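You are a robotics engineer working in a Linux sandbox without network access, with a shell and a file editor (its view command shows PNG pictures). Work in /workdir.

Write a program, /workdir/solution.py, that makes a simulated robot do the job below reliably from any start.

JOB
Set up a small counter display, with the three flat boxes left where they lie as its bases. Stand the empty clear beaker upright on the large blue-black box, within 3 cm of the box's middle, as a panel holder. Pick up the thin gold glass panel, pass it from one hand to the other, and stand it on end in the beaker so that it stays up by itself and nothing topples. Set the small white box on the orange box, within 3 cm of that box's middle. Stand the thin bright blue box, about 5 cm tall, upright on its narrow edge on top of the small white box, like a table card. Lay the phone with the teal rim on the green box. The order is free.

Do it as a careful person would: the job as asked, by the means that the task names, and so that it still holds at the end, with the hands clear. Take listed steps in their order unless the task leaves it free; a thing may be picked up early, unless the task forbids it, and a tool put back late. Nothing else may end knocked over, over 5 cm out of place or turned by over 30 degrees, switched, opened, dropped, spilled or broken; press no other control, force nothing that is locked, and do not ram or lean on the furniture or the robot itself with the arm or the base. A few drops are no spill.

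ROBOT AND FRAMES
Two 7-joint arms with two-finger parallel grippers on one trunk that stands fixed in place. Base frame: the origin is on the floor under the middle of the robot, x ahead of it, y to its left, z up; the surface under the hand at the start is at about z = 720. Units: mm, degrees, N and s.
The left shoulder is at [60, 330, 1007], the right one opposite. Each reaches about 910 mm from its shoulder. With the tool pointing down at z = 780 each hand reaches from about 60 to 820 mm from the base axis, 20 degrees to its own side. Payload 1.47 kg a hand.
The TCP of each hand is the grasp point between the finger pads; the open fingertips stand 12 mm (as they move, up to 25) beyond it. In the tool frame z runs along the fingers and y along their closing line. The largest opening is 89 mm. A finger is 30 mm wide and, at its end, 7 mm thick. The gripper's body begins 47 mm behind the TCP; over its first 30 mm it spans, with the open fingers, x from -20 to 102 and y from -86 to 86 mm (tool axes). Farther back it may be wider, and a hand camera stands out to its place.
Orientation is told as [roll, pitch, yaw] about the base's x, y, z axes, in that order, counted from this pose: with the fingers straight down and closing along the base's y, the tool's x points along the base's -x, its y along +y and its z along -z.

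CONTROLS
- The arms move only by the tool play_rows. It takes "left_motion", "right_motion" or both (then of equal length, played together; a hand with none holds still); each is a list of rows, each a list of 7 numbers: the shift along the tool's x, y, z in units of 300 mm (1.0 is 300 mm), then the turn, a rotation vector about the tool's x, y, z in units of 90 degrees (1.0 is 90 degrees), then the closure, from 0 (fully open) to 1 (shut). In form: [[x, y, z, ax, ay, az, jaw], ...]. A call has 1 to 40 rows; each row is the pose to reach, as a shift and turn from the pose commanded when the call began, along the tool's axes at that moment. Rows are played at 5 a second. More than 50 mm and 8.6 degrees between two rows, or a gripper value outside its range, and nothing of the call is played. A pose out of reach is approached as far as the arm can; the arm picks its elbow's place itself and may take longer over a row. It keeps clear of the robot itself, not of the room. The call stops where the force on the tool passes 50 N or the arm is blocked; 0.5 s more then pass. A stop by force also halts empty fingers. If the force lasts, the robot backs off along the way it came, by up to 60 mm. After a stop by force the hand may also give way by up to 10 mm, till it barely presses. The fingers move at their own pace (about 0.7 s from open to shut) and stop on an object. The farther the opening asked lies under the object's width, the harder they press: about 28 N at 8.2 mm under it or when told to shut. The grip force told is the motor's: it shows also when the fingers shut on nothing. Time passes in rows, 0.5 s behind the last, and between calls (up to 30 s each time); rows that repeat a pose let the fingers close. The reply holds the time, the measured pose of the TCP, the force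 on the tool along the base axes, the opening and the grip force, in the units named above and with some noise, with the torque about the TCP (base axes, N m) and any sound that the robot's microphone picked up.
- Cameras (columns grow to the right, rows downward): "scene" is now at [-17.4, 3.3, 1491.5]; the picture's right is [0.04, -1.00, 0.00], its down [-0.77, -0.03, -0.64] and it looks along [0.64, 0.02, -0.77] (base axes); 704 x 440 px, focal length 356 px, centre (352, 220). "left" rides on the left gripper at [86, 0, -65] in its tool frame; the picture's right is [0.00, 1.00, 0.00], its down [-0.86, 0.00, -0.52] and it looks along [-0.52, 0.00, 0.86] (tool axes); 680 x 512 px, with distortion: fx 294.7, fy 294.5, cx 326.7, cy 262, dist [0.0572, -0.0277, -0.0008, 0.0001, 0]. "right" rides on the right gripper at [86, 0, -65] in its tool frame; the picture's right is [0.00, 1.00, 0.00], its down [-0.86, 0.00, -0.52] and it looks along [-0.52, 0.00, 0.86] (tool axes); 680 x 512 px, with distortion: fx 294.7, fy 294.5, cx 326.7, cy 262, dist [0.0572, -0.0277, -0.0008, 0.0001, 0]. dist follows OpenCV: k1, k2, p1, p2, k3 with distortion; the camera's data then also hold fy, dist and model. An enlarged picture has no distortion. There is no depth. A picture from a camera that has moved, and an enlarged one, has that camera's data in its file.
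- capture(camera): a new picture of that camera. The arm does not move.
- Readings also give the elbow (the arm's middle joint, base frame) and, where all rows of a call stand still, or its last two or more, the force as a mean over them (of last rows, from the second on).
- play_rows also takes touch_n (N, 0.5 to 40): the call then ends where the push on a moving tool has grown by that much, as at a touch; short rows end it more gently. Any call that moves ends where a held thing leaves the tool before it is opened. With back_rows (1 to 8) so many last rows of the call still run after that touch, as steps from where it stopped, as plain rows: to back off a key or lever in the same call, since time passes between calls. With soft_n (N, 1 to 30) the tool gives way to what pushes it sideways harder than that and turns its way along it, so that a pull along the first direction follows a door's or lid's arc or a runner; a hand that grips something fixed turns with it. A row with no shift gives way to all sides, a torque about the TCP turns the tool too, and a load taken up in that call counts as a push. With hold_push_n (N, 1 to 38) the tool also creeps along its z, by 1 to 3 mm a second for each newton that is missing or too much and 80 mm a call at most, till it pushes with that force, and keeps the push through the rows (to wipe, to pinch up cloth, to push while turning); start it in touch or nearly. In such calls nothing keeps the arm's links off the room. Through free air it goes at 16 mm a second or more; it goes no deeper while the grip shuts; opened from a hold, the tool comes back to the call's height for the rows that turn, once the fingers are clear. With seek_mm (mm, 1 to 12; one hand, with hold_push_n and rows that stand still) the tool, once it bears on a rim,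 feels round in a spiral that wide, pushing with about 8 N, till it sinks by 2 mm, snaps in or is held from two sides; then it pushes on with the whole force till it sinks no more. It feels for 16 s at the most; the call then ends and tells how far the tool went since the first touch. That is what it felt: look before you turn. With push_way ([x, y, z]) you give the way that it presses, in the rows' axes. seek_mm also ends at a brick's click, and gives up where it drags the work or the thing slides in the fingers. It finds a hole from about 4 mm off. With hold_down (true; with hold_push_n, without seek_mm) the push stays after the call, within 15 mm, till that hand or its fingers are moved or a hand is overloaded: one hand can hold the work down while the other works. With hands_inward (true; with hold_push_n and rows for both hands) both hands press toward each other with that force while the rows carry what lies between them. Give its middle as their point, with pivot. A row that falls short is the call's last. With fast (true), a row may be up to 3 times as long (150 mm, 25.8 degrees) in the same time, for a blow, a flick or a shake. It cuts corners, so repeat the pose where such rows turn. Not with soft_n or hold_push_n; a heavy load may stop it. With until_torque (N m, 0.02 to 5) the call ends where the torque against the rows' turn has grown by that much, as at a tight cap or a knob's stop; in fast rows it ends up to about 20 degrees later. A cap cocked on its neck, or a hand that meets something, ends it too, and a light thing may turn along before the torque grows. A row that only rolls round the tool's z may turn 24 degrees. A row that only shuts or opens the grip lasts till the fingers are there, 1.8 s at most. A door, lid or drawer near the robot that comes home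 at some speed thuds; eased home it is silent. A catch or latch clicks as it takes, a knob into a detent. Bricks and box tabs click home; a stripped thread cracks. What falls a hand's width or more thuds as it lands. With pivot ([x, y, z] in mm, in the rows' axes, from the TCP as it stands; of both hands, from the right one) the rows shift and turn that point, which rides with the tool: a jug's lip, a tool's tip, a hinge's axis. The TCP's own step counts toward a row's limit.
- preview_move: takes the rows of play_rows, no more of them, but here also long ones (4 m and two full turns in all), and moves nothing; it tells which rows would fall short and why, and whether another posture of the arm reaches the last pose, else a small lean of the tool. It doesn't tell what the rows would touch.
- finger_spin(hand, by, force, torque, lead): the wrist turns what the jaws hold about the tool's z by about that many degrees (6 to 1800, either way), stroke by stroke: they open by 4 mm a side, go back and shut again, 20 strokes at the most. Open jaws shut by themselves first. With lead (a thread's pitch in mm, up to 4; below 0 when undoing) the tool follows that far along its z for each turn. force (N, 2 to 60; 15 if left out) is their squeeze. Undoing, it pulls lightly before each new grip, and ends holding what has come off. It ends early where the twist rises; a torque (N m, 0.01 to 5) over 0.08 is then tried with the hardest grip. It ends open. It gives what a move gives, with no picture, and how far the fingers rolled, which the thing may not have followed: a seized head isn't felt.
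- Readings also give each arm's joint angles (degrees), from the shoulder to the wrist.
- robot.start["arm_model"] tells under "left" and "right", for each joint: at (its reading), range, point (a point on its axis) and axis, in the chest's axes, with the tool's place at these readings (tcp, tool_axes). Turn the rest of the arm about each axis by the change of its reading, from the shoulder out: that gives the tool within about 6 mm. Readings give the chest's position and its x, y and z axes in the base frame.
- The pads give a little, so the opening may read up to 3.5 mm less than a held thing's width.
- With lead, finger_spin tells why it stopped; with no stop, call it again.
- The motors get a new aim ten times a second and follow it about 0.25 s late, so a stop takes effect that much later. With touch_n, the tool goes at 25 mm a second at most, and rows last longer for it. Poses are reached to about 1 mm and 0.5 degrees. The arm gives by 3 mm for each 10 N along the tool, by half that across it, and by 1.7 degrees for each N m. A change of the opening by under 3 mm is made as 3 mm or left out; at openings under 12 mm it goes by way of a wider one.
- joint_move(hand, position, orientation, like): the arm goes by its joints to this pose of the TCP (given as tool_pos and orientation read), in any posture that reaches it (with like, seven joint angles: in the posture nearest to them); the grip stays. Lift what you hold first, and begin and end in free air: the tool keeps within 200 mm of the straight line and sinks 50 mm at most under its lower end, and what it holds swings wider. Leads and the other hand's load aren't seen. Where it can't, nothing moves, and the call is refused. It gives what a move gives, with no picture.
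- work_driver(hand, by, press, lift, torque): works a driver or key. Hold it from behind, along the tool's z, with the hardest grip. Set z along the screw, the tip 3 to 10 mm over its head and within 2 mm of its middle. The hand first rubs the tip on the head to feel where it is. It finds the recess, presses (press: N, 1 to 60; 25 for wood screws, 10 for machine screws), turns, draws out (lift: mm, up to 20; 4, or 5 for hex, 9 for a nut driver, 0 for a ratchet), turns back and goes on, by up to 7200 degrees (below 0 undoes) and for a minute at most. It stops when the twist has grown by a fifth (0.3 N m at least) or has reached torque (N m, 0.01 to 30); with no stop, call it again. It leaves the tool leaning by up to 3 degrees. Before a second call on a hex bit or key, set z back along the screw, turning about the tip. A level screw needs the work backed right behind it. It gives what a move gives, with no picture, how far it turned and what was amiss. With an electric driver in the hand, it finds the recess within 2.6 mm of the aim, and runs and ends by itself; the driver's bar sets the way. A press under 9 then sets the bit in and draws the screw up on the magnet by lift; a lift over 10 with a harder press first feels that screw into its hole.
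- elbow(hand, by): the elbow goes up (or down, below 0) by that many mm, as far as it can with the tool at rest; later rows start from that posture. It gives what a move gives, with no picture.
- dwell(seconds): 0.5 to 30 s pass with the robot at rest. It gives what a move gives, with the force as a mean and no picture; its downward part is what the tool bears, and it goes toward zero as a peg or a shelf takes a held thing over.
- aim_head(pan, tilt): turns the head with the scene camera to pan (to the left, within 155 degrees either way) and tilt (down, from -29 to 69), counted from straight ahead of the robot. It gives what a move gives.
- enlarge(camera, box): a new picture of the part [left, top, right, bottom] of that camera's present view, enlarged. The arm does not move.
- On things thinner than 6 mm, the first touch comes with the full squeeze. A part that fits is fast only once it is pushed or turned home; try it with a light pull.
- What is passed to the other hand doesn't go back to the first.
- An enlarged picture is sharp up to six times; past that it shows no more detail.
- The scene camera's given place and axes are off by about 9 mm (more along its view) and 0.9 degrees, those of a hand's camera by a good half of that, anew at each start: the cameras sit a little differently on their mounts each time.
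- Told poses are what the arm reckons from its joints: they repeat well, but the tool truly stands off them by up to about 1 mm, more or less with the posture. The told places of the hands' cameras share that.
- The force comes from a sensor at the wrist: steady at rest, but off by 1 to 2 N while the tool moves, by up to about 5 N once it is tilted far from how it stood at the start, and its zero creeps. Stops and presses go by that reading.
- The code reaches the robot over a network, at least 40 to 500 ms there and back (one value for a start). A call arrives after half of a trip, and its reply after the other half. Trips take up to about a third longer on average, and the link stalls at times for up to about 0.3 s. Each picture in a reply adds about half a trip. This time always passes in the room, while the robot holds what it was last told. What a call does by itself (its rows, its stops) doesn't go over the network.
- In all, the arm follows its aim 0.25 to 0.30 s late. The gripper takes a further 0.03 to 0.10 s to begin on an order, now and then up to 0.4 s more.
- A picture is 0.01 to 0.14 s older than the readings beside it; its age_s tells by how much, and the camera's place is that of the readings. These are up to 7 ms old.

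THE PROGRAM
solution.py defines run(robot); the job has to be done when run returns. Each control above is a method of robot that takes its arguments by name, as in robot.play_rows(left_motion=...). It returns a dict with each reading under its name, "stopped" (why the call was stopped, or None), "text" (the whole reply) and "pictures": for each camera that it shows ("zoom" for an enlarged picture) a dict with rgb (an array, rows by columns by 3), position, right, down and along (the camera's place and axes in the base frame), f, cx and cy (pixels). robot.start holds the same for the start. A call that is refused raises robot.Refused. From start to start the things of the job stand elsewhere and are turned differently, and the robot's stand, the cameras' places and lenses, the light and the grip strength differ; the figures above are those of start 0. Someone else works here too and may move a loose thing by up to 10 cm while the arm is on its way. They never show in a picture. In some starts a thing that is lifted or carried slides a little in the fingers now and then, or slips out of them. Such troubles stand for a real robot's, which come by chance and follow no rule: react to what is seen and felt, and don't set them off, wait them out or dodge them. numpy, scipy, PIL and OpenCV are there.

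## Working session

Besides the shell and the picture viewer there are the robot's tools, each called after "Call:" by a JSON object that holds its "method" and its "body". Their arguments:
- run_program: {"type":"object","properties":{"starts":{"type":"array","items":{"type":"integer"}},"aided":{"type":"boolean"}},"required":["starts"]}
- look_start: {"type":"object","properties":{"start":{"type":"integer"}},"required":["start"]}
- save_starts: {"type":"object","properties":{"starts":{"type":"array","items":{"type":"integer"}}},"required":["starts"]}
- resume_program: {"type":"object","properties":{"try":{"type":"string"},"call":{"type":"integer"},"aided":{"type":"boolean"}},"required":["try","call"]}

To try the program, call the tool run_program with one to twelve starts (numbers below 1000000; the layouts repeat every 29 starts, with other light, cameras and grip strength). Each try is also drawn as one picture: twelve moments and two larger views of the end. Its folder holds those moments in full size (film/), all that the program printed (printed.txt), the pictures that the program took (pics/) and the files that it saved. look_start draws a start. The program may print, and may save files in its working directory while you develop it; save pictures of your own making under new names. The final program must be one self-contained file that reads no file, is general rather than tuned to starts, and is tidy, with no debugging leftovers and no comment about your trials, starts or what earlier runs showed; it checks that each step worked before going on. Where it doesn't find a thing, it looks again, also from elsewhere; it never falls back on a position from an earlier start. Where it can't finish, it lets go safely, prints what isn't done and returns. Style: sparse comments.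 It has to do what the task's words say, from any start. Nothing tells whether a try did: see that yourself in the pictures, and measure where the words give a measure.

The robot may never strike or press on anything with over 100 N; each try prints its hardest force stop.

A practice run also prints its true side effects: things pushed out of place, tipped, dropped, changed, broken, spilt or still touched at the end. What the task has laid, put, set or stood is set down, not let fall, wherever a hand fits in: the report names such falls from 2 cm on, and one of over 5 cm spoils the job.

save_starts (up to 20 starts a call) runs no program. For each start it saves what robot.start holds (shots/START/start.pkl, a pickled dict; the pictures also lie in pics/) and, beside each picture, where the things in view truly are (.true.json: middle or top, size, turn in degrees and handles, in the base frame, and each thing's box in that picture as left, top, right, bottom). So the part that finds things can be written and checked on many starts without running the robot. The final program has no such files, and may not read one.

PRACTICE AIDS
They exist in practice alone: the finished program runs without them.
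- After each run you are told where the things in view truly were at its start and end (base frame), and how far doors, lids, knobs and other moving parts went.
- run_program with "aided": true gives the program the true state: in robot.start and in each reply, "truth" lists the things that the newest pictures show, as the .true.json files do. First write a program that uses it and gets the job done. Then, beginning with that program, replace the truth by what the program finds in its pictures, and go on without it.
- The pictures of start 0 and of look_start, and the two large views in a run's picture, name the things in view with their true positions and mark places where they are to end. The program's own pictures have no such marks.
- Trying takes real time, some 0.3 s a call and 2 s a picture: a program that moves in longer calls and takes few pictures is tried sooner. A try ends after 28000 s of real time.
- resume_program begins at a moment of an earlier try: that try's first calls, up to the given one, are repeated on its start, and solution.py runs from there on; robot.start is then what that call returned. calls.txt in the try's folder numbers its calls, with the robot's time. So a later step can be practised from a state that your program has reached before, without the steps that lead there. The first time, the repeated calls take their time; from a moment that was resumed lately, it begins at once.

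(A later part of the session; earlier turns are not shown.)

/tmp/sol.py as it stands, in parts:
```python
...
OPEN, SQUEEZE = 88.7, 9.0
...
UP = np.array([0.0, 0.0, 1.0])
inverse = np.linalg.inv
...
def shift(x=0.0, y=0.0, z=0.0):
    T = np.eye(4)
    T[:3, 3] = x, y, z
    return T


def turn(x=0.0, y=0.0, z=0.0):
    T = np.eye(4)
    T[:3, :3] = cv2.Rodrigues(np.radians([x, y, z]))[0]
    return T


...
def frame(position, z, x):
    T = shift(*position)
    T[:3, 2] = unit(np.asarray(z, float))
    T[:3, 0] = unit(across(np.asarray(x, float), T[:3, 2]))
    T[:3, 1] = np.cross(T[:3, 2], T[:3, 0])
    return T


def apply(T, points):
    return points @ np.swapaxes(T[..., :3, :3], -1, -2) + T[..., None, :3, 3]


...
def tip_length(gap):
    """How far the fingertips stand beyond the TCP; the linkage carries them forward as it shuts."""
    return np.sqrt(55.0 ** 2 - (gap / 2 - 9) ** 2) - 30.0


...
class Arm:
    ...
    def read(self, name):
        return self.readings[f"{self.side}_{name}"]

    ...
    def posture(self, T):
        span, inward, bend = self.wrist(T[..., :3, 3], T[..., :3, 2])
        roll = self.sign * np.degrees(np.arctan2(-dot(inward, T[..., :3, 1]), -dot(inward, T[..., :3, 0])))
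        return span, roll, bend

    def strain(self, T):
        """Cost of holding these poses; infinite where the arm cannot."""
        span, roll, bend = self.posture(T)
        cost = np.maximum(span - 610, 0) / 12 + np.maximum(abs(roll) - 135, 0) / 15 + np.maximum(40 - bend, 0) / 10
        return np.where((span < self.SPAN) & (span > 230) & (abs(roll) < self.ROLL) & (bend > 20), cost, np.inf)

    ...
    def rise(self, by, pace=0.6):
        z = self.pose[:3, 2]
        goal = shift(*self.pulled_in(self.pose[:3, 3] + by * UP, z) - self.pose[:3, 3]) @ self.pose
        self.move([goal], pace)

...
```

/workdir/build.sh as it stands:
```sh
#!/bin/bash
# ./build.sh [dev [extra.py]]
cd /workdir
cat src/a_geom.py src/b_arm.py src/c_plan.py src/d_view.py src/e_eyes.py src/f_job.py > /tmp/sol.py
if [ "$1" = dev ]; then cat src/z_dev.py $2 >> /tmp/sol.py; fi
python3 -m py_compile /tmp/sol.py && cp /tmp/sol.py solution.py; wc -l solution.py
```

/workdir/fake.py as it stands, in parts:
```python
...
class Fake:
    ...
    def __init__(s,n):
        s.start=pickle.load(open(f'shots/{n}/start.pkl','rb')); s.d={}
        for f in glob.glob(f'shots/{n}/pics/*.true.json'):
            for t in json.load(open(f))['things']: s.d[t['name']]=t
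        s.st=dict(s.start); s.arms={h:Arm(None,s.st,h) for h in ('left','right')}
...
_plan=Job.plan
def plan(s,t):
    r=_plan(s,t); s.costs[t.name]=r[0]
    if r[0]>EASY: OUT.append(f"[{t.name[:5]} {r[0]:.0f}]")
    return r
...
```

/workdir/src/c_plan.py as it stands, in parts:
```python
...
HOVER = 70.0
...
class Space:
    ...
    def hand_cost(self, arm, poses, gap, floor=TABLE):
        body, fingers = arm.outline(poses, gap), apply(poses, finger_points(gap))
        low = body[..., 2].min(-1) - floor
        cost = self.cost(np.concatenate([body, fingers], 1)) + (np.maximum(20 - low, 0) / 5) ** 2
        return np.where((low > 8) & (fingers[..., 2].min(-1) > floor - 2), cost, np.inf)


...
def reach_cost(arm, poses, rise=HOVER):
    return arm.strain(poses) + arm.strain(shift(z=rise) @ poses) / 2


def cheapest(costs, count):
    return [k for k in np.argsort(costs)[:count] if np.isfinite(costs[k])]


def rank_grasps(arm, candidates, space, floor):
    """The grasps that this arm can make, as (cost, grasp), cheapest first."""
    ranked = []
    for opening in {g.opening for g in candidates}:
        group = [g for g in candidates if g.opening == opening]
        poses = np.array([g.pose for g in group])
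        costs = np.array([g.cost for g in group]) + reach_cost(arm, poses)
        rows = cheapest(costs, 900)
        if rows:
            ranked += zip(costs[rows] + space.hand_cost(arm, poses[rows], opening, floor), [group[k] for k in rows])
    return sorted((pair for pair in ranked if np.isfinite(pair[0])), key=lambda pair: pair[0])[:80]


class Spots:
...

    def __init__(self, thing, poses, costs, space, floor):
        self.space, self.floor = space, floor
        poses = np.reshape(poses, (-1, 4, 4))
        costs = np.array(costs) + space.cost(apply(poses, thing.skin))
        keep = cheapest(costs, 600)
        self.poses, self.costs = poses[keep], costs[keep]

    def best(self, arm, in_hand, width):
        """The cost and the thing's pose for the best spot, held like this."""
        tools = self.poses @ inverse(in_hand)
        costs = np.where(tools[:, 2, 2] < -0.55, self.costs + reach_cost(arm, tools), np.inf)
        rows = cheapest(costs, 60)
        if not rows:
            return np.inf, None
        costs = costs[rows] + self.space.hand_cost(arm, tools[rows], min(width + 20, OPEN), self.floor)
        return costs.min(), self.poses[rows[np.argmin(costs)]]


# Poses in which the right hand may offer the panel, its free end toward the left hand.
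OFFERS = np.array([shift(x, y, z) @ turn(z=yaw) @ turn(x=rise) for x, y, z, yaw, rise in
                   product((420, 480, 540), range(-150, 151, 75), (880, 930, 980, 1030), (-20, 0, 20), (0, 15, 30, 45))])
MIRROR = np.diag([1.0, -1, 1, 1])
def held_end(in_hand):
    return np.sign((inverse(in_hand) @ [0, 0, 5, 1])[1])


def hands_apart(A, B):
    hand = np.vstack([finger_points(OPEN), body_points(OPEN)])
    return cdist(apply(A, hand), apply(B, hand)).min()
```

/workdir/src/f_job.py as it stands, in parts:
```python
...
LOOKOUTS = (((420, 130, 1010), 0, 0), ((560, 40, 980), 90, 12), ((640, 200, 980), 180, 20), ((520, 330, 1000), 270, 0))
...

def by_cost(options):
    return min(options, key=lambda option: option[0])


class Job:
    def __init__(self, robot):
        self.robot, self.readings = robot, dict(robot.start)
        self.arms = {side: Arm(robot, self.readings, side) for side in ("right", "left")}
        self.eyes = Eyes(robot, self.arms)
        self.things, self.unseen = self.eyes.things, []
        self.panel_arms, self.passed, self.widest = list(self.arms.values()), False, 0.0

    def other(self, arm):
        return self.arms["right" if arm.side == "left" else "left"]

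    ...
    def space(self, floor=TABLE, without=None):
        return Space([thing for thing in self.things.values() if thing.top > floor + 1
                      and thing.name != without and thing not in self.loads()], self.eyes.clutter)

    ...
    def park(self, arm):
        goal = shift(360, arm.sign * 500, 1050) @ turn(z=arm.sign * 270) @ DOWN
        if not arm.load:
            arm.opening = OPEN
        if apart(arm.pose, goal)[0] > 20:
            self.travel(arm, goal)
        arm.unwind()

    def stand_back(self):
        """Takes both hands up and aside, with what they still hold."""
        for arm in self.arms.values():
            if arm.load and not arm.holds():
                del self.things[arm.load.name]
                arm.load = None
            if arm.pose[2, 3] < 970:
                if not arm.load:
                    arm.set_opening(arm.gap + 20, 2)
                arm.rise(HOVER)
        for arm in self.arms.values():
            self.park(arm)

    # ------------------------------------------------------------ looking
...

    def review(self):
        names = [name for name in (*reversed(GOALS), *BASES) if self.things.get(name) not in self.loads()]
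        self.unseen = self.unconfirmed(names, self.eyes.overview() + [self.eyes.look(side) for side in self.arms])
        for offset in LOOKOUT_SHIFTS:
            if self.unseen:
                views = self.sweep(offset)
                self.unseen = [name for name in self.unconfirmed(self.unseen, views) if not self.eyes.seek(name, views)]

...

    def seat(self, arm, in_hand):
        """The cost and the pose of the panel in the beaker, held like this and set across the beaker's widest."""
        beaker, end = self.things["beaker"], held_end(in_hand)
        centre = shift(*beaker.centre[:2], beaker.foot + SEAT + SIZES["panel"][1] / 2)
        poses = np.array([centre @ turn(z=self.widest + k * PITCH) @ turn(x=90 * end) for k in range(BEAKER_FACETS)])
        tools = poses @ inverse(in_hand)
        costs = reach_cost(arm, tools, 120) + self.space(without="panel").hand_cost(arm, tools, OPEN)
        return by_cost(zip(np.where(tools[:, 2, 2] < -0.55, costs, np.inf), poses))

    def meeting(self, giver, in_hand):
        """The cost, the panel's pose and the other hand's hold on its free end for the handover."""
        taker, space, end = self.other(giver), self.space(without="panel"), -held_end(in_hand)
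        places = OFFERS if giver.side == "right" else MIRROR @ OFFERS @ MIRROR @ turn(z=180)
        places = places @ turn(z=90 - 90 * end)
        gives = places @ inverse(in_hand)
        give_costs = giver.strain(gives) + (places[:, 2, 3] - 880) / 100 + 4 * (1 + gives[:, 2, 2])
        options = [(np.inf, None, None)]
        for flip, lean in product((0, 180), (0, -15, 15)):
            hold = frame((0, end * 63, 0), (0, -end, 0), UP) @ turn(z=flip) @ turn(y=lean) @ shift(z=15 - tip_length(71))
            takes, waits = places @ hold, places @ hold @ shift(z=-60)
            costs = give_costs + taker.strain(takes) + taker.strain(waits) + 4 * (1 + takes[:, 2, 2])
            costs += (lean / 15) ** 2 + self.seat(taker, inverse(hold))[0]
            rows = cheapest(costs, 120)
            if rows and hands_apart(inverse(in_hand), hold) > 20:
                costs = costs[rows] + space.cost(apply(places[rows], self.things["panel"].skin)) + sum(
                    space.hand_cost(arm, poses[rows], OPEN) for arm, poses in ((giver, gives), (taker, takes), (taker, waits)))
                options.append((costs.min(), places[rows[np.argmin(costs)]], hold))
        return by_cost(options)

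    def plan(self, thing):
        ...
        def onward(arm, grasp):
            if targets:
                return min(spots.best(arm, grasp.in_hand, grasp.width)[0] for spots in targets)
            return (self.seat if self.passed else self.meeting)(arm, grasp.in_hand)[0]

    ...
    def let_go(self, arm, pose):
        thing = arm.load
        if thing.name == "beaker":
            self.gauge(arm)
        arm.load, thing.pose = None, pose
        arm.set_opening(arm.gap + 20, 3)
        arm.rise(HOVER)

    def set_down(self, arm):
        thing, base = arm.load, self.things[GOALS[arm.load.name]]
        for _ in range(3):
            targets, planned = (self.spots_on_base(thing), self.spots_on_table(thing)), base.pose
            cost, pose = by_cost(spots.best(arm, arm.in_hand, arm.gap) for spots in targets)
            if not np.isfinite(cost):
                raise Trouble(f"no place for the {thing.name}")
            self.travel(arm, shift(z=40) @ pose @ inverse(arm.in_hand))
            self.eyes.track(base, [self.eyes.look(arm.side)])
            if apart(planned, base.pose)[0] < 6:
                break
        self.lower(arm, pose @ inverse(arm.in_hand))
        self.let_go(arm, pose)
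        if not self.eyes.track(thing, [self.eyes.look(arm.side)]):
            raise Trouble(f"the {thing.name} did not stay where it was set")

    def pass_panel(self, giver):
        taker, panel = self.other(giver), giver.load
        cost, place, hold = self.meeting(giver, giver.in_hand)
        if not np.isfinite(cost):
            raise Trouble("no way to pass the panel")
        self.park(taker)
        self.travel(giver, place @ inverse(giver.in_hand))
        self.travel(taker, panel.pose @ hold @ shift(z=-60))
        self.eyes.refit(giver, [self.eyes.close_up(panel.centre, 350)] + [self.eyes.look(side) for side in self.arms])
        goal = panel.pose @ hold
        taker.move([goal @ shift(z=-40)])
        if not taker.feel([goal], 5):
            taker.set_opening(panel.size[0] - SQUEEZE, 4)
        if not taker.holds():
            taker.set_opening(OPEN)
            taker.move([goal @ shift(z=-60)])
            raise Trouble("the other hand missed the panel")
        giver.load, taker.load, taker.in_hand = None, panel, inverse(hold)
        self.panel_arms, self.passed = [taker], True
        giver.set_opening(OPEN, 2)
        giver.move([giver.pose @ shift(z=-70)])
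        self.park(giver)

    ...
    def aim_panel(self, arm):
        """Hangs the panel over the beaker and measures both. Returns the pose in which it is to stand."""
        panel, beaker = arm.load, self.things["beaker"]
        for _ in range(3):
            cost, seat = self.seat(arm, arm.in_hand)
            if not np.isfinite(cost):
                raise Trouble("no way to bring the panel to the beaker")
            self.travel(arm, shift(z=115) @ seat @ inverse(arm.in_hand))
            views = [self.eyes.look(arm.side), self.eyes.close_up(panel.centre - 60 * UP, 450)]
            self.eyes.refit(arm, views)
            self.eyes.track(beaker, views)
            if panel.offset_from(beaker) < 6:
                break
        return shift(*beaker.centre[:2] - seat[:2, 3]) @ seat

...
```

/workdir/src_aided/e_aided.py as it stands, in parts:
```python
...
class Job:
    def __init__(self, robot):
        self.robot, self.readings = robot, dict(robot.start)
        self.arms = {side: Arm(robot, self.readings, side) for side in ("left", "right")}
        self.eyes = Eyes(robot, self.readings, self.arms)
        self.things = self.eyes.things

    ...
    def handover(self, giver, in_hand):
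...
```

```bash
cd /workdir; cut -c1-250 runs/013_start3/dbg.txt
```

```text
[10]  < travel right [361.0, -500.0, 1049.3] [0.0, 0.0, 90.1] gap 88.8 grip 0.0 F [0.1, 0.1, 0.0] span 396 J [-20, -26, -8, 128, -3, 78, 64]  
[19]  < travel left [359.7, 500.1, 1050.9] [0.2, 0.2, -89.5] gap 88.8 grip 0.1 F [-0.5, -0.1, 0.0] span 395 J [0, -29, -23, 128, -11, 79, 72]  
[19]     joint_move left 
[21]  > survey (call 5 pic 0) 
[21]     aim_head  
[22]   > sweep (call 6 pic 0) 
[25]    < travel right [520.7, -329.1, 1000.7] [-0.1, 0.1, 90.1] gap 88.8 grip 0.0 F [-0.2, -0.1, 0.1] span 453 J [-10, -3, 10, 115, 0, 68, 90]  
[29]    < travel right [640.4, -200.4, 980.9] [-0.3, 20.1, 179.8] gap 88.8 grip 0.1 F [0.0, 0.0, -0.3] span 476 J [-2, 11, 17, 109, -11, 42, 21]  
[33]    < travel right [559.7, -40.6, 980.2] [11.9, -0.1, -89.9] gap 88.8 grip 0.1 F [0.2, -0.1, 0.2] span 502 J [4, 15, 31, 101, -17, 57, -48]  
[37]    < travel right [419.7, -129.5, 1009.3] [0.1, -0.1, -0.1] gap 88.8 grip 0.1 F [0.1, -0.4, 0.0] span 418 J [0, -14, 26, 123, 7, 70, -157]  
[47]    < travel right [360.4, -499.7, 1050.7] [0.4, 0.4, 89.9] gap 88.8 grip 0.2 F [0.0, -0.2, -0.1] span 397 J [-76, -34, 35, 127, 18, 82, 42]  
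[47]     joint_move right 
[52]    < travel left [520.9, 329.6, 999.8] [-0.1, 0.3, -90.1] gap 88.8 grip 0.1 F [-0.1, 0.0, -0.3] span 454 J [-19, -3, 18, 114, 1, 68, 89]  
[56]    < travel left [640.1, 200.6, 980.4] [0.1, 20.0, -179.8] gap 88.8 grip 0.2 F [-0.2, 0.0, 0.3] span 476 J [-10, 11, 25, 108, -14, 43, 23]  
[60]    < travel left [559.8, 40.4, 980.4] [-12.0, 0.2, 90.1] gap 88.8 grip 0.0 F [-0.1, 0.0, 0.0] span 501 J [-6, 17, 43, 101, -21, 58, -45]  
[65]    < travel left [420.5, 130.0, 1010.4] [-0.1, -0.2, 0.1] gap 88.8 grip 0.1 F [0.0, -0.4, -0.3] span 418 J [-15, -17, 39, 123, 11, 70, -160]  
[75]     elbow left 
[76]    < travel left [360.1, 500.8, 1049.7] [-0.1, 0.0, -90.1] gap 88.8 grip 0.0 F [-0.1, -0.1, -0.3] span 396 J [-61, -29, 25, 128, 12, 79, 48]  
[76]     joint_move left 
[78]   < sweep [] 
[78]   < take_stock []
      panel [628.1, -100.4, 816.3] yaw -0 tilt 0 ERR [-1.9, -0.4, 0.3]
      stand [628.1, -100.4, 767.6] yaw 0 tilt 0
      dark box [312.4, 65.2, 737.5] yaw 164 tilt 0 ERR [-2.6, 2.2, 0.5]
      orange box [394.1, 286.5, 732.5] yaw 144 tilt 0 ERR [-0.9, 2.5, 0.5]
      green box [432.2, -374.3, 731.0] yaw 55 tilt 0 ERR [-3.8, -0.3, 0.0]
      blue box [623.7, 335.8, 745.0] yaw 104 tilt 0 ERR [0.7, 1.8, -0.0]
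      white box [573.6, 236.2, 733.0] yaw 142 tilt 0 ERR [-0.4, 1.2, 0.0]
      phone [683.4, 136.6, 724.0] yaw -3 tilt 0 ERR [-0.6, 0.6, 0.0]
      beaker [386.8, -200.2, 777.5] yaw 0 tilt 0 ERR [-3.2, -0.2, -0.5]
      {'scene': [0.6, 3.4, -9.2, -0.3, -0.1, 1.1], 'right': [3.7, -1.5, -12.6, 0.2, -0.5, 0.3], 'left': [-0.8, 0.1, 4.8, -0.3, -0.6, 0.0]} cpu 7.1
[78]  < survey [] cpu 8.7
[78]  < plan beaker cost 0.0 left 
[78]  > pick_up (call 32 pic 11) beaker left own 0.0 lean 0
[96]   < travel left [386.6, -200.5, 882.3] [-0.4, 0.4, -0.2] gap 88.8 grip 0.2 F [-0.1, -0.1, 0.1] span 560 J [40, 36, 25, 84, -16, 63, -113]  
[96]   < track True beaker [387.5, -198.6, 777.5] yaw 0 tilt 0 ERR [-2.5, 1.4, -0.5] share [0.67, 0.3, 0.31, 0.69] 
[101]   < feel False left [387.7, -198.5, 810.9] [0.1, -0.1, 0.4] gap 88.8 grip 0.2 F [-0.1, 0.0, 0.1] span 548 J [41, 42, 23, 87, -19, 55, -110]  
[103]   < set_opening left 71 gap 79.2 grip 25.7 F [-0.4, -0.2, 2.4] 
[105]  > set_down (call 39 pic 12) beaker left
[112]   < travel left [313.7, 65.4, 885.9] [-0.3, 0.1, 164.3] gap 78.8 grip 24.9 F [-0.2, 0.0, -0.7] span 317 J [37, -13, 9, 145, 2, 48, 29]  
[112]       truth beaker ([311.0, 66.0, 851.0], -111.0, 0) [793.0, 909.0]
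[112]   < track True dark box [316.1, 62.8, 737.5] yaw 164 tilt 0 ERR [1.1, -0.2, 0.5] share [0.24, 0.22, 0.11, 0.86] 
[115]    < feel False left [311.7, 64.8, 850.4] [0.1, 0.1, 164.3] gap 78.8 grip 25.1 F [-0.3, -0.2, -0.5] span 303 J [37, -9, 9, 148, 2, 41, 29]  
[117]    < feel True left [311.9, 65.0, 846.4] [0.1, 0.0, 164.3] gap 78.8 grip 24.9 F [-0.7, 0.0, 1.4] span 302 J [37, -9, 10, 148, 2, 40, 29] stopped in row 6 (left hand): the force on the tool changed by as much 
[117]   < lower above goal 1.0 
[117]   > let_go (call 43 pic 13) beaker [311.9, 64.9, 813.5] yaw 164 tilt 0 ERR [0.9, -1.1, -37.5]
[118]     < set_opening left 89 gap 88.8 grip 0.1 F [-0.2, -0.4, -0.2] 
[121]     < set_opening left 70 gap 79.2 grip 23.0 F [-0.2, -0.2, 0.1] 
[123]     < set_opening left 89 gap 88.8 grip 0.1 F [0.0, -0.3, -0.1] 
[125]     < set_opening left 70 gap 78.4 grip 26.4 F [-0.2, 0.1, 0.2] 
[127]     < set_opening left 89 gap 88.8 grip 0.2 F [-0.1, 0.0, -0.2] 
[130]     < set_opening left 70 gap 77.2 grip 25.8 F [-0.1, -0.4, 0.8] 
[130]    < gauge widest 17.3 
[131]    < set_opening left 89 gap 88.8 grip 0.1 F [0.3, -0.4, 0.1] 
[133]       truth beaker ([310.0, 66.0, 813.0], -111.0, 0) [755.0, 870.0]
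[133]   < track True beaker [308.5, 65.9, 812.5] yaw 164 tilt 0 ERR [-1.5, -0.1, -0.5] share [0.86, 0.26, 0.18, 0.62] 
[133]  < plan phone cost 5.6 left 
[133]  > pick_up (call 55 pic 14) phone left own 1.9 lean 30
[138]   < travel left [683.0, 134.8, 814.1] [0.1, 30.3, 87.2] gap 88.8 grip 0.1 F [-0.3, -0.2, -0.2] span 558 J [11, 44, -3, 83, 40, 57, -107]  
[138]   < track True phone [684.6, 137.1, 724.0] yaw -2 tilt 0 ERR [0.6, 1.1, 0.0] share [0.94, 0.02, 0.0, 0.93] 
[142]   < feel False left [684.4, 135.6, 744.1] [0.0, 30.3, 87.6] gap 88.8 grip 0.1 F [-0.7, -0.3, 0.1] span 560 J [10, 51, -1, 82, 41, 51, -111]  
[144]   < feel True left [684.2, 136.5, 737.9] [0.1, 29.7, 87.7] gap 88.8 grip 0.3 F [0.1, -0.4, 0.3] span 560 J [10, 52, -1, 82, 41, 50, -111] stopped in row 7 (left hand): the force on the tool changed by as much 
[148]   < set_opening left 62 gap 70.9 grip 26.6 F [-1.1, 0.0, 0.8] 
[149]  > set_down (call 63 pic 15) phone left
[155]     elbow left 
[156]   < travel left [433.2, -374.6, 804.2] [-0.2, 30.0, 145.2] gap 70.9 grip 25.8 F [0.0, -0.5, -1.4] span 622 J [77, 66, -23, 56, 5, 35, 33]  
[156]       truth phone ([433.0, -375.0, 784.0], -125.0, 0) [779.0, 788.0]
[156]   < track False green box [432.2, -374.3, 731.0] yaw 55 tilt 0 ERR [-3.8, -0.3, 0.0] share [0.03, 0.0, 0.03, 0.0] 
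[160]    < feel False left [433.2, -375.2, 771.0] [-0.2, 30.0, 145.2] gap 70.9 grip 26.7 F [-0.4, -0.4, -1.2] span 624 J [76, 69, -22, 55, 5, 33, 34]  
[162]    < feel True left [433.0, -375.2, 765.8] [-0.2, 30.1, 145.2] gap 70.9 grip 26.7 F [-1.0, -0.6, 0.4] span 624 J [76, 70, -22, 54, 5, 32, 34] stopped in row 8 (left hand): the force on the tool changed by as much 
[162]   < lower above goal -0.5 
[162]   > let_go (call 68 pic 16) phone [432.3, -374.6, 745.5] yaw 55 tilt 0 ERR [-0.7, 0.4, -38.5]
[164]    < set_opening left 89 gap 88.4 grip 0.0 F [0.1, -0.4, 0.0] 
[166]       truth phone ([432.0, -375.0, 746.0], -125.0, 0) [742.0, 750.0]
[166]   < track True phone [432.2, -374.8, 746.0] yaw 54 tilt 0 ERR [0.2, 0.2, 0.0] share [0.13, 0.04, 0.07, 0.87] 
[166]  < plan white box cost 0.5 left 
[166]  > pick_up (call 71 pic 17) white box left own 0.2 lean 10
[171]   < travel left [573.0, 235.6, 816.7] [0.5, -10.1, 142.5] gap 80.3 grip 0.1 F [0.0, -0.2, -0.1] span 491 J [32, 29, -23, 105, 8, 58, -32]  
[171]   < track True white box [574.6, 234.4, 733.0] yaw 142 tilt 0 ERR [0.6, -0.6, 0.0] share [0.0, 0.0, 0.52, 1.0] 
[175]   < feel False left [575.2, 233.7, 749.0] [-0.1, -9.9, 142.2] gap 80.3 grip 0.0 F [-0.2, -0.2, 0.2] span 487 J [30, 36, -20, 106, 10, 49, -32]  
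[178]   < set_opening left 37 gap 44.9 grip 25.9 F [-0.5, 0.4, 2.4] 
[179]  > set_down (call 77 pic 18) white box left
[182]   < travel left [395.0, 285.2, 814.1] [0.1, -10.3, 144.3] gap 44.9 grip 25.8 F [-0.1, 0.0, -0.2] span 309 J [38, -3, -28, 147, -8, 45, -20]  
[182]       truth white box ([393.0, 286.0, 794.0], 144.0, 1) [781.0, 808.0]
[182]   < track True orange box [395.5, 283.2, 732.5] yaw 144 tilt 0 ERR [0.5, -0.8, 0.5] share [0.59, 0.98, 0.7, 0.98] 
[185]    < feel False left [395.9, 285.2, 779.0] [-0.2, -9.9, 144.9] gap 44.9 grip 25.9 F [0.0, -0.2, -0.3] span 303 J [38, 4, -28, 148, -4, 38, -22]  
[187]    < feel True left [396.2, 285.2, 777.2] [-0.2, -9.9, 144.8] gap 44.9 grip 25.6 F [0.3, -0.2, -0.3] span 303 J [38, 4, -28, 148, -4, 38, -22] stopped in row 5 (left hand): the force on the tool changed by as much 
[187]   < lower above goal 3.1 
[187]   > let_go (call 81 pic 19) white box [394.9, 286.2, 761.1] yaw 145 tilt 0 ERR [1.9, 0.2, -32.9]
[189]    < set_opening left 65 gap 64.7 grip 0.1 F [0.4, 0.0, -0.2] 
[191]       truth white box ([394.0, 286.0, 758.0], 145.0, 0) [745.0, 771.0]
[191]   < track True white box [394.8, 285.4, 758.0] yaw 144 tilt 0 ERR [0.8, -0.6, 0.0] share [0.22, 0.21, 0.24, 1.0] 
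[191]  < plan blue box cost 0.2 left 
[191]  > pick_up (call 84 pic 20) blue box left own 0.2 lean 10
[194]   < travel left [624.9, 335.9, 832.0] [-0.2, -10.2, -166.0] gap 48.8 grip 0.1 F [0.1, 0.4, -0.3] span 539 J [22, 38, -30, 90, 21, 68, 0]  
[194]   < track True blue box [623.9, 334.6, 745.0] yaw 104 tilt 0 ERR [0.9, 0.6, -0.0] share [0.0, 0.0, 0.0, 1.0] 
[199]   < feel False left [625.6, 334.7, 763.6] [0.4, -9.7, -166.2] gap 48.8 grip 0.0 F [-0.1, -0.1, -0.4] span 531 J [20, 44, -26, 92, 24, 60, -2]  
[202]   < set_opening left 6 gap 14.8 grip 21.9 F [0.0, 0.2, -0.4] 
[203]  > set_down (call 90 pic 21) blue box left
[206]   < travel left [394.5, 286.2, 854.4] [-0.1, -9.9, -125.7] gap 14.8 grip 21.2 F [-0.1, 0.0, -0.6] span 301 J [38, -14, -36, 148, 1, 48, 58]  
[206]       truth blue box ([393.0, 284.0, 836.0], 144.0, 0) [811.0, 861.0]
[206]   < track True white box [395.2, 287.9, 758.0] yaw 144 tilt 0 ERR [1.2, 1.9, 0.0] share [0.27, 0.15, 0.16, 1.0] 
[209]    < feel False left [395.9, 286.6, 818.4] [0.0, -9.9, -125.7] gap 14.8 grip 21.5 F [-0.1, -0.5, -0.3] span 292 J [40, -7, -37, 150, 6, 41, 53]  
[212]    < feel True left [396.5, 286.2, 814.3] [0.0, -9.9, -125.7] gap 14.8 grip 21.9 F [-0.1, -0.7, 1.3] span 292 J [40, -6, -37, 150, 7, 40, 52] stopped in row 7 (left hand): the force on the tool changed by as much 
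[212]   < lower above goal 0.2 
[212]   > let_go (call 94 pic 22) blue box [395.9, 285.3, 796.2] yaw 144 tilt 0 ERR [2.9, 1.3, -39.8]
[214]    < set_opening left 35 gap 34.8 grip 0.1 F [0.2, -0.1, -0.1] 
[215]       truth blue box ([395.0, 284.0, 796.0], 144.0, 0) [771.0, 821.0]
[215]   < track True blue box [395.9, 284.7, 796.0] yaw 144 tilt 0 ERR [0.9, 0.7, 0.0] share [0.0, 0.0, 0.02, 1.0] 
[215]  < plan panel cost 3.1 right cpu 33.1
[215]  > pick_up (call 97 pic 23) panel right own 0.0 lean 0
[248]   < travel left [358.9, 500.4, 1049.6] [0.2, -0.2, -89.7] gap 88.4 grip 0.0 F [0.3, -0.3, -0.3] span 394 J [14, -33, -34, 128, -18, 81, 78]  
[248]     joint_move left 
[258]   < travel right [628.0, -142.4, 889.4] [-0.2, 0.2, -90.4] gap 88.8 grip 0.0 F [-0.1, -0.3, 0.0] span 539 J [4, 30, 17, 91, -10, 61, -66]  
[258]   < track True panel [628.2, -98.5, 816.3] yaw -0 tilt 0 ERR [-1.8, 1.5, 0.3] share [0.06, 0.35, 0.14, 0.9] 
[262]   < feel False right [627.7, -140.2, 819.9] [0.2, -0.3, -90.4] gap 88.8 grip 0.2 F [-0.2, 0.1, 0.0] span 526 J [5, 35, 16, 95, -12, 52, -64]  
[264]   < set_opening right 62 gap 71.2 grip 26.6 F [-0.3, -0.1, 0.0] 
[266]  > pass_panel (call 106 pic 24) panel right
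[269]   < travel right [539.0, 42.2, 851.8] [0.0, 44.8, -89.8] gap 71.2 grip 26.3 F [0.2, -0.2, -0.4] span 446 J [-13, 35, 48, 114, 38, 25, -99]  
[277]   < travel left [538.7, 163.9, 968.1] [-0.1, 45.3, 89.8] gap 88.4 grip 0.1 F [-0.4, -0.7, -0.4] span 424 J [7, 6, -5, 118, 52, 66, -115]  
[277]       truth panel ([540.0, 75.0, 878.0], 89.0, 45) [824.0, 932.0]
[277]   < refit panel [538.8, 75.8, 879.1] yaw 0 tilt 45 ERR [-1.2, 0.8, 1.1] share [0.85] in hand [43.2 -0.1  3.9] [-179.9   -0.7   90.7] 
[282]   < feel False left [539.1, 122.7, 925.9] [1.8, 44.8, 91.7] gap 88.4 grip 0.1 F [-0.4, -0.5, -0.3] span 416 J [10, 10, -2, 119, 55, 59, -115]  
[284]   < set_opening left 62 gap 70.9 grip 26.0 F [1.7, -0.5, 0.5] 
[286]   < set_opening right 89 gap 88.8 grip 0.1 F [-0.1, -0.2, -0.2] 
[295]   < travel right [359.3, -499.4, 1049.7] [-0.2, -0.1, 90.1] gap 88.8 grip 0.0 F [-0.2, 0.1, 0.1] span 394 J [-76, -34, 35, 128, 20, 82, 41]  
[295]     joint_move right 
[297]  > stand_panel (call 120 pic 27) panel left
[302]    < travel left [307.9, 66.0, 1037.8] [-0.1, -0.1, 4.4] gap 70.9 grip 26.5 F [-0.4, -0.1, -0.4] span 398 J [25, -24, 18, 128, 8, 76, -136]  
[302]       truth panel ([309.0, 66.0, 970.0], 64.0, 90) [895.0, 1044.0]
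[302]    < refit panel [307.8, 66.8, 970.7] yaw -86 tilt 89 ERR [-1.2, 0.8, 0.7] share [0.95] in hand [ 0.2  1.  67.1] [-90.8  -0.3 -89.8] 
[302]    < track True beaker [306.1, 66.8, 812.5] yaw 164 tilt 0 ERR [-3.9, 0.8, -0.5] share [0.1, 0.24, 0.1, 0.86] 
[302]   < aim_panel seat [306.1  66.8 856.5] 
[312]   < feel False left [305.5, 65.8, 988.7] [-0.1, -1.0, 4.6] gap 70.9 grip 26.2 F [-0.1, 0.1, 0.1] span 362 J [26, -24, 19, 136, 8, 67, -135]  
[316]   < feel False left [305.8, 65.7, 932.0] [-0.5, -0.9, 4.7] gap 70.9 grip 25.9 F [0.0, 0.4, -0.1] span 329 J [24, -21, 22, 143, 9, 56, -135]  
[318]   < feel True left [305.2, 65.8, 925.0] [-0.5, -0.9, 4.7] gap 70.9 grip 25.3 F [-0.2, -0.3, 0.7] span 325 J [25, -20, 22, 143, 9, 55, -135] stopped in row 9 (left hand): the force on the tool changed by as much 
[318]   > let_go (call 127 pic 29) panel [306.0, 66.2, 857.9] yaw -85 tilt 90 ERR [-3.0, 0.2, -112.1]
[320]    < set_opening left 89 gap 88.8 grip 0.0 F [-0.3, -0.1, -0.2] 
[322]       truth beaker ([308.0, 64.0, 813.0], -112.0, 0) [755.0, 870.0]
[322]       truth panel ([307.0, 65.0, 857.0], 143.0, 91) [782.0, 932.0]
[322]   < track True panel [305.1, 66.2, 857.9] yaw -86 tilt 90 ERR [-1.9, 1.2, 0.9] share [0.27, 0.11, 0.19, 0.71] 
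[332]  < travel left [360.1, 499.8, 1050.0] [-0.2, 0.2, -90.0] gap 88.8 grip 0.0 F [-0.1, 0.1, -0.2] span 396 J [-61, -29, 25, 128, 12, 80, 49]  
[332]     joint_move left 
[334]  > review (call 134 pic 31) 
[334]   < track True panel [303.7, 65.8, 857.9] yaw -87 tilt 90 ERR [-3.3, 0.8, 0.9] share [0.1, 0.18, 0.12, 0.59] 
[334]   < track True blue box [394.3, 285.8, 796.0] yaw 144 tilt 0 ERR [-0.7, 1.8, 0.0] share [0.12, 0.59, 0.99, 0.99] 
[334]   < track True phone [428.8, -376.0, 746.0] yaw 56 tilt 0 ERR [-3.2, -1.0, 0.0] share [0.57, 0.21, 0.05, 0.54] 
[334]  < review [] 
[334] END 138 calls
```

View /workdir/runs/013_start3/film.png

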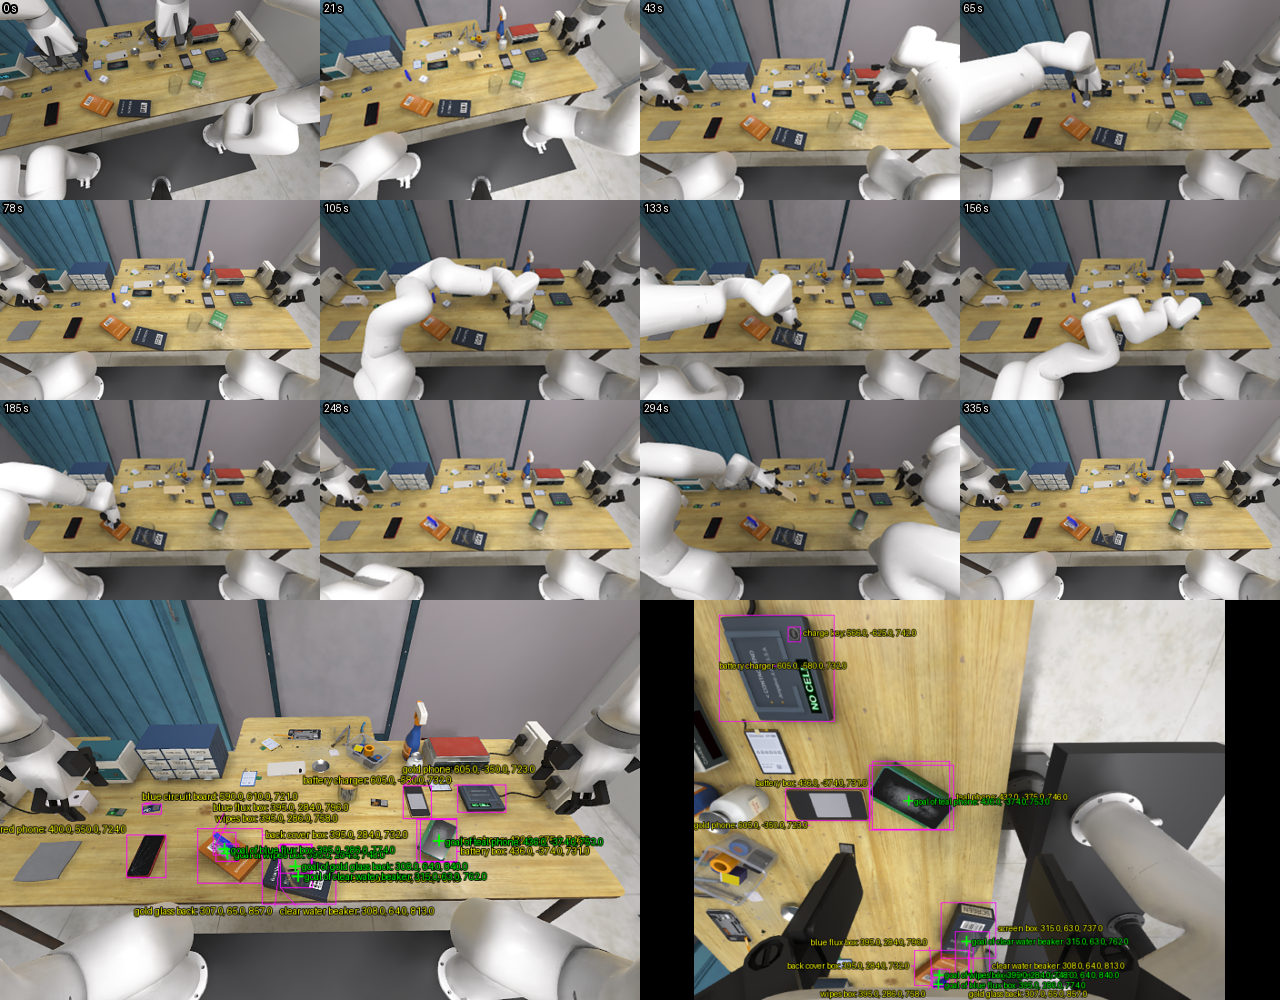

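```bash
cd /workdir; ls -la --time-style=full-iso runs/013_start3 | head -20; ls -la --time-style=full-iso runs/013_start3/pics | head -8;  ls -la --time-style=full-iso runs/012_start*/log.pkl runs/012_start*/solution.py runs/008_start0/{log.pkl,solution.py}; uptime; ps aux --sort=-%cpu | head -5
```

```text
total 19236
drwxr-xr-x  4 agent agent     4096 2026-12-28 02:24:21.926613529 +0000 .
drwxr-xr-x 18 agent agent     4096 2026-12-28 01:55:58.802541694 +0000 ..
-rw-r--r--  1 agent agent     2817 1970-01-01 00:00:00.000000000 +0000 calls.txt
-rw-r--r--  1 agent agent    14317 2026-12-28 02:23:09.270610464 +0000 dbg.txt
drwxr-xr-x  2 agent agent     4096 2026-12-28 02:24:21.906613528 +0000 film
-rw-r--r--  1 agent agent  1753296 1970-01-01 00:00:00.000000000 +0000 film.png
-rw-r--r--  1 agent agent 17830094 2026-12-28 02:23:09.282610465 +0000 log.pkl
drwxr-xr-x  2 agent agent     4096 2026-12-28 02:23:08.677841304 +0000 pics
-rw-r--r--  1 agent agent        0 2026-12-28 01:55:59.453158752 +0000 printed.txt
-rw-r--r--  1 agent agent    68102 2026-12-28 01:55:58.818541694 +0000 solution.py
total 18300
drwxr-xr-x 2 agent agent   4096 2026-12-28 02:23:08.677841304 +0000 .
drwxr-xr-x 4 agent agent   4096 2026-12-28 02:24:21.926613529 +0000 ..
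-rw-r--r-- 1 agent agent    271 1970-01-01 00:00:00.000000000 +0000 000_left.json
-rw-r--r-- 1 agent agent 488849 1970-01-01 00:00:00.000000000 +0000 000_left.png
-rw-r--r-- 1 agent agent    275 1970-01-01 00:00:00.000000000 +0000 000_right.json
-rw-r--r-- 1 agent agent 528376 1970-01-01 00:00:00.000000000 +0000 000_right.png
-rw-r--r-- 1 agent agent    197 1970-01-01 00:00:00.000000000 +0000 000_scene.json
-rw-r--r-- 1 agent agent 25471037 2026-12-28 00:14:10.502284056 +0000 runs/008_start0/log.pkl
-rw-r--r-- 1 agent agent    34218 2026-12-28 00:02:40.661860091 +0000 runs/008_start0/solution.py
-rw-r--r-- 1 agent agent 10357562 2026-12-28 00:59:57.234399908 +0000 runs/012_start17/log.pkl
-rw-r--r-- 1 agent agent    36204 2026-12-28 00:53:09.776278531 +0000 runs/012_start17/solution.py
-rw-r--r-- 1 agent agent 28684063 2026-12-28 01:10:35.782426841 +0000 runs/012_start3/log.pkl
-rw-r--r-- 1 agent agent    36204 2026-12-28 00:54:06.843937819 +0000 runs/012_start3/solution.py
-rw-r--r-- 1 agent agent 26233850 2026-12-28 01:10:56.094427698 +0000 runs/012_start38/log.pkl
-rw-r--r-- 1 agent agent    36204 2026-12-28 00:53:10.082007550 +0000 runs/012_start38/solution.py
-rw-r--r-- 1 agent agent 25172303 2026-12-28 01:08:33.110421667 +0000 runs/012_start6/log.pkl
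-rw-r--r-- 1 agent agent    36204 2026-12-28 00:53:09.953807758 +0000 runs/012_start6/solution.py
-rw-r--r-- 1 agent agent 10406256 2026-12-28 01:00:46.750401997 +0000 runs/012_start7/log.pkl
-rw-r--r-- 1 agent agent    36204 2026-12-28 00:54:04.645841697 +0000 runs/012_start7/solution.py
-rw-r--r-- 1 agent agent 29450795 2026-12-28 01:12:09.370430789 +0000 runs/012_start8/log.pkl
-rw-r--r-- 1 agent agent    36204 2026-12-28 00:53:09.266382701 +0000 runs/012_start8/solution.py
 02:27:42 up  3:29,  0 users,  load average: 0.00, 0.00, 0.10
USER       PID %CPU %MEM    VSZ   RSS TTY      STAT START   TIME COMMAND
root         1  0.3  0.3  65192 13168 ?        S<Ll Dec27   0:40 /process_api --firecracker-init --addr 0.0.0.0:2024 --max-ws-buffer-size 32768 --block-local-connections --log-vsock-port 5002 --control-vsock-port 5001 --listen-vsock-port 2024 --tcp-readiness-only --auth-required
root      3769  0.0  0.0      0     0 ?        I    02:27   0:00 [kdamond.0]
root        15  0.0  0.0      0     0 ?        I    Dec27   0:03 [rcu_preempt]
```

```bash
cd /workdir; python3 - <<'E'
p='/workdir/src/c_plan.py'; s=open(p).read()
s=s.replace('''def rank_grasps(''','''def by_cost(options):
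    return min(options, key=lambda option: option[0])


def settle(costs, extra):
    """The lowest of the costs and its row, once extra(rows) is added; that is worked out only as far as needed."""
    best, order = (np.inf, 0), cheapest(costs, 300)
    for rows in (order[k:k + 12] for k in range(0, len(order), 12)):
        if costs[rows[0]] < best[0]:
            best = by_cost([best, *zip(costs[rows] + extra(rows), rows)])
    return best


def rank_grasps(''')
old=s[s.index("    def __init__(self, thing, poses, costs, space, floor):"):s.index("# Poses in which the right hand")]
new='''    def __init__(self, thing, poses, costs, space, floor):
        self.space, self.floor = space, floor
        poses = np.array(poses)
        costs = costs + space.cost(apply(poses, thing.skin))
        keep = np.argsort(costs)[:600]
        self.poses, self.costs = poses[keep], costs[keep]

    def best(self, arm, in_hand, width):
        """The cost and the thing's pose for the best spot, held like this."""
        tools = self.poses @ inverse(in_hand)
        cost, row = settle(self.costs + reach_cost(arm, tools),
                           lambda rows: self.space.hand_cost(arm, tools[rows], min(width + 20, OPEN), self.floor))
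        return cost, self.poses[row]


'''
s=s.replace(old,new)
s=s.replace('''    return arm.strain(poses) + arm.strain(shift(z=rise) @ poses) / 2
''','''    return np.where(poses[:, 2, 2] < -0.55, arm.strain(poses) + arm.strain(shift(z=rise) @ poses) / 2, np.inf)
''')
open(p,'w').write(s)
p='/workdir/src/f_job.py'; s=open(p).read()
s=s.replace('''def by_cost(options):
    return min(options, key=lambda option: option[0])


''','')
s=s.replace('''        costs = reach_cost(arm, tools, 120) + self.space(without="panel").hand_cost(arm, tools, OPEN)
        return by_cost(zip(np.where(tools[:, 2, 2] < -0.55, costs, np.inf), poses))
''','''        return by_cost(zip(reach_cost(arm, tools, 120) + space.hand_cost(arm, tools, OPEN), poses))
''')
s=s.replace("def seat(self, arm, in_hand):","def seat(self, arm, in_hand, space):")
old=s[s.index("    def meeting("):s.index("    def plan(")]
new='''    def meeting(self, giver, in_hand, space):
        """The cost, the panel's pose and the other hand's hold on its free end for the handover."""
        taker, end = self.other(giver), -held_end(in_hand)
        places = (OFFERS if giver.side == "right" else MIRROR @ OFFERS @ MIRROR @ turn(z=180)) @ turn(z=90 - 90 * end)
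        gives = places @ inverse(in_hand)
        give_costs = giver.strain(gives) + (places[:, 2, 3] - 880) / 100 + 4 * (1 + gives[:, 2, 2])
        best = np.inf, None, None
        for lean, flip in product((0, -15, 15), (0, 180)):
            hold = frame((0, end * 63, 0), (0, -end, 0), UP) @ turn(z=flip) @ turn(y=lean) @ shift(z=15 - tip_length(71))
            takes, waits = places @ hold, places @ hold @ shift(z=-60)
            costs = give_costs + taker.strain(takes) + taker.strain(waits) + 4 * (1 + takes[:, 2, 2])
            costs += (lean / 15) ** 2 + self.seat(taker, inverse(hold), space)[0]

            def crowding(rows):
                return space.cost(apply(places[rows], self.things["panel"].skin)) + sum(
                    space.hand_cost(arm, poses[rows], OPEN) for arm, poses in ((giver, gives), (taker, takes), (taker, waits)))

            if costs.min() < best[0] and hands_apart(inverse(in_hand), hold) > 20:
                cost, row = settle(costs, crowding)
                best = by_cost([best, (cost, places[row], hold)])
        return best

'''
s=s.replace(old,new)
s=s.replace("return (self.seat if self.passed else self.meeting)(arm, grasp.in_hand)[0]","return (self.seat if self.passed else self.meeting)(arm, grasp.in_hand, space)[0]")
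s=s.replace("cost, place, hold = self.meeting(giver, giver.in_hand)","cost, place, hold = self.meeting(giver, giver.in_hand, self.space())")
s=s.replace("cost, seat = self.seat(arm, arm.in_hand)","cost, seat = self.seat(arm, arm.in_hand, self.space())")
s=s.replace('''        """Takes both hands up and aside, with what they still hold."""''','''        """Takes the hands up and away from the things, with what they still hold."""''')
s=s.replace('''                arm.rise(HOVER)
        for arm in self.arms.values():
            self.park(arm)
''','''                arm.rise(HOVER)
''')
s=s.replace('''        for arm in self.arms.values():
            for position, yaw, lean in LOOKOUTS[::-1] * (arm.load is None):
''','''        for arm in self.arms.values():
            self.park(self.other(arm))
            for position, yaw, lean in [] if arm.load else LOOKOUTS[::1 if arm.posture(arm.pose)[1] < 0 else -1]:
''')
s=s.replace('''    def review(self):
''','''    def review(self):
        for arm in sorted(self.arms.values(), key=lambda arm: arm.load is not None):
            self.park(arm)
''')
s=s.replace('''for side in ("right", "left")}
        self.eyes''','''for side in ("left", "right")}
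        self.eyes''')
s=s.replace('''                    self.let_go(arm, pose)
                    self.park(arm)
''','''                    self.let_go(arm, pose)
            self.park(arm)
''')
s=s.replace("self.panel_arms, self.passed, self.widest = list(self.arms.values()), False, 0.0","self.panel_arms, self.passed, self.widest = list(self.arms.values())[::-1], False, 0.0")
open(p,'w').write(s)
E
export OMP_NUM_THREADS=1 OPENBLAS_NUM_THREADS=1; (python3 fake.py 0 11 3 > o1.txt 2>&1 &  python3 fake.py 18 24 2 > o2.txt 2>&1; wait); cat o1.txt o2.txt; ./build.sh dev
```

```text
0 | beake l 0.0 (0.0)  [phone 36] | white l 0.2 (0.2)  [phone 36] | blue  l 0.2 (0.2)  [phone 36] | panel r 5.6 (0.8)  [phone 15] | phone l 14.6 (6.8) -> [510, -175, 724] | phone r 1.2 (0.2)  t 258 cpu 7
11 | beake l 0.0 (0.0)  | phone l 0.8 (0.2)  | white l 0.4 (0.2)  | blue  l 0.2 (0.2)  | panel l 7.0 (2.3)  t 214 cpu 6
3 | beake l 0.0 (0.0)  | phone l 4.0 (2.6)  | white l 0.5 (0.2)  | blue  l 0.7 (0.0)  | panel r 2.8 (0.2)  t 231 cpu 6
18 | beake l 0.2 (0.2)  | phone l 6.6 (0.0) -> [560, -125, 724] | phone r 0.2 (0.2)  | white l 0.2 (0.2)  | blue  l 0.2 (0.2)  | panel r 4.2 (1.9)  t 271 cpu 5
24 | beake l 0.0 (0.0)  [phone 21] | white l 0.4 (0.2)  [phone 21] | blue  l 0.2 (0.2)  [phone 21] | panel r 5.7 (0.8)  [phone 21] | phone l 21.5 (19.0)  t 227 cpu 6
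2 | beake r 0.0 (0.0)  | phone l 2.7 (0.8)  | white l 0.2 (0.2)  | blue  l 0.2 (0.2)  [panel 13] | panel r 13.4 (5.8)  t 226 cpu 4
1386 solution.py
```

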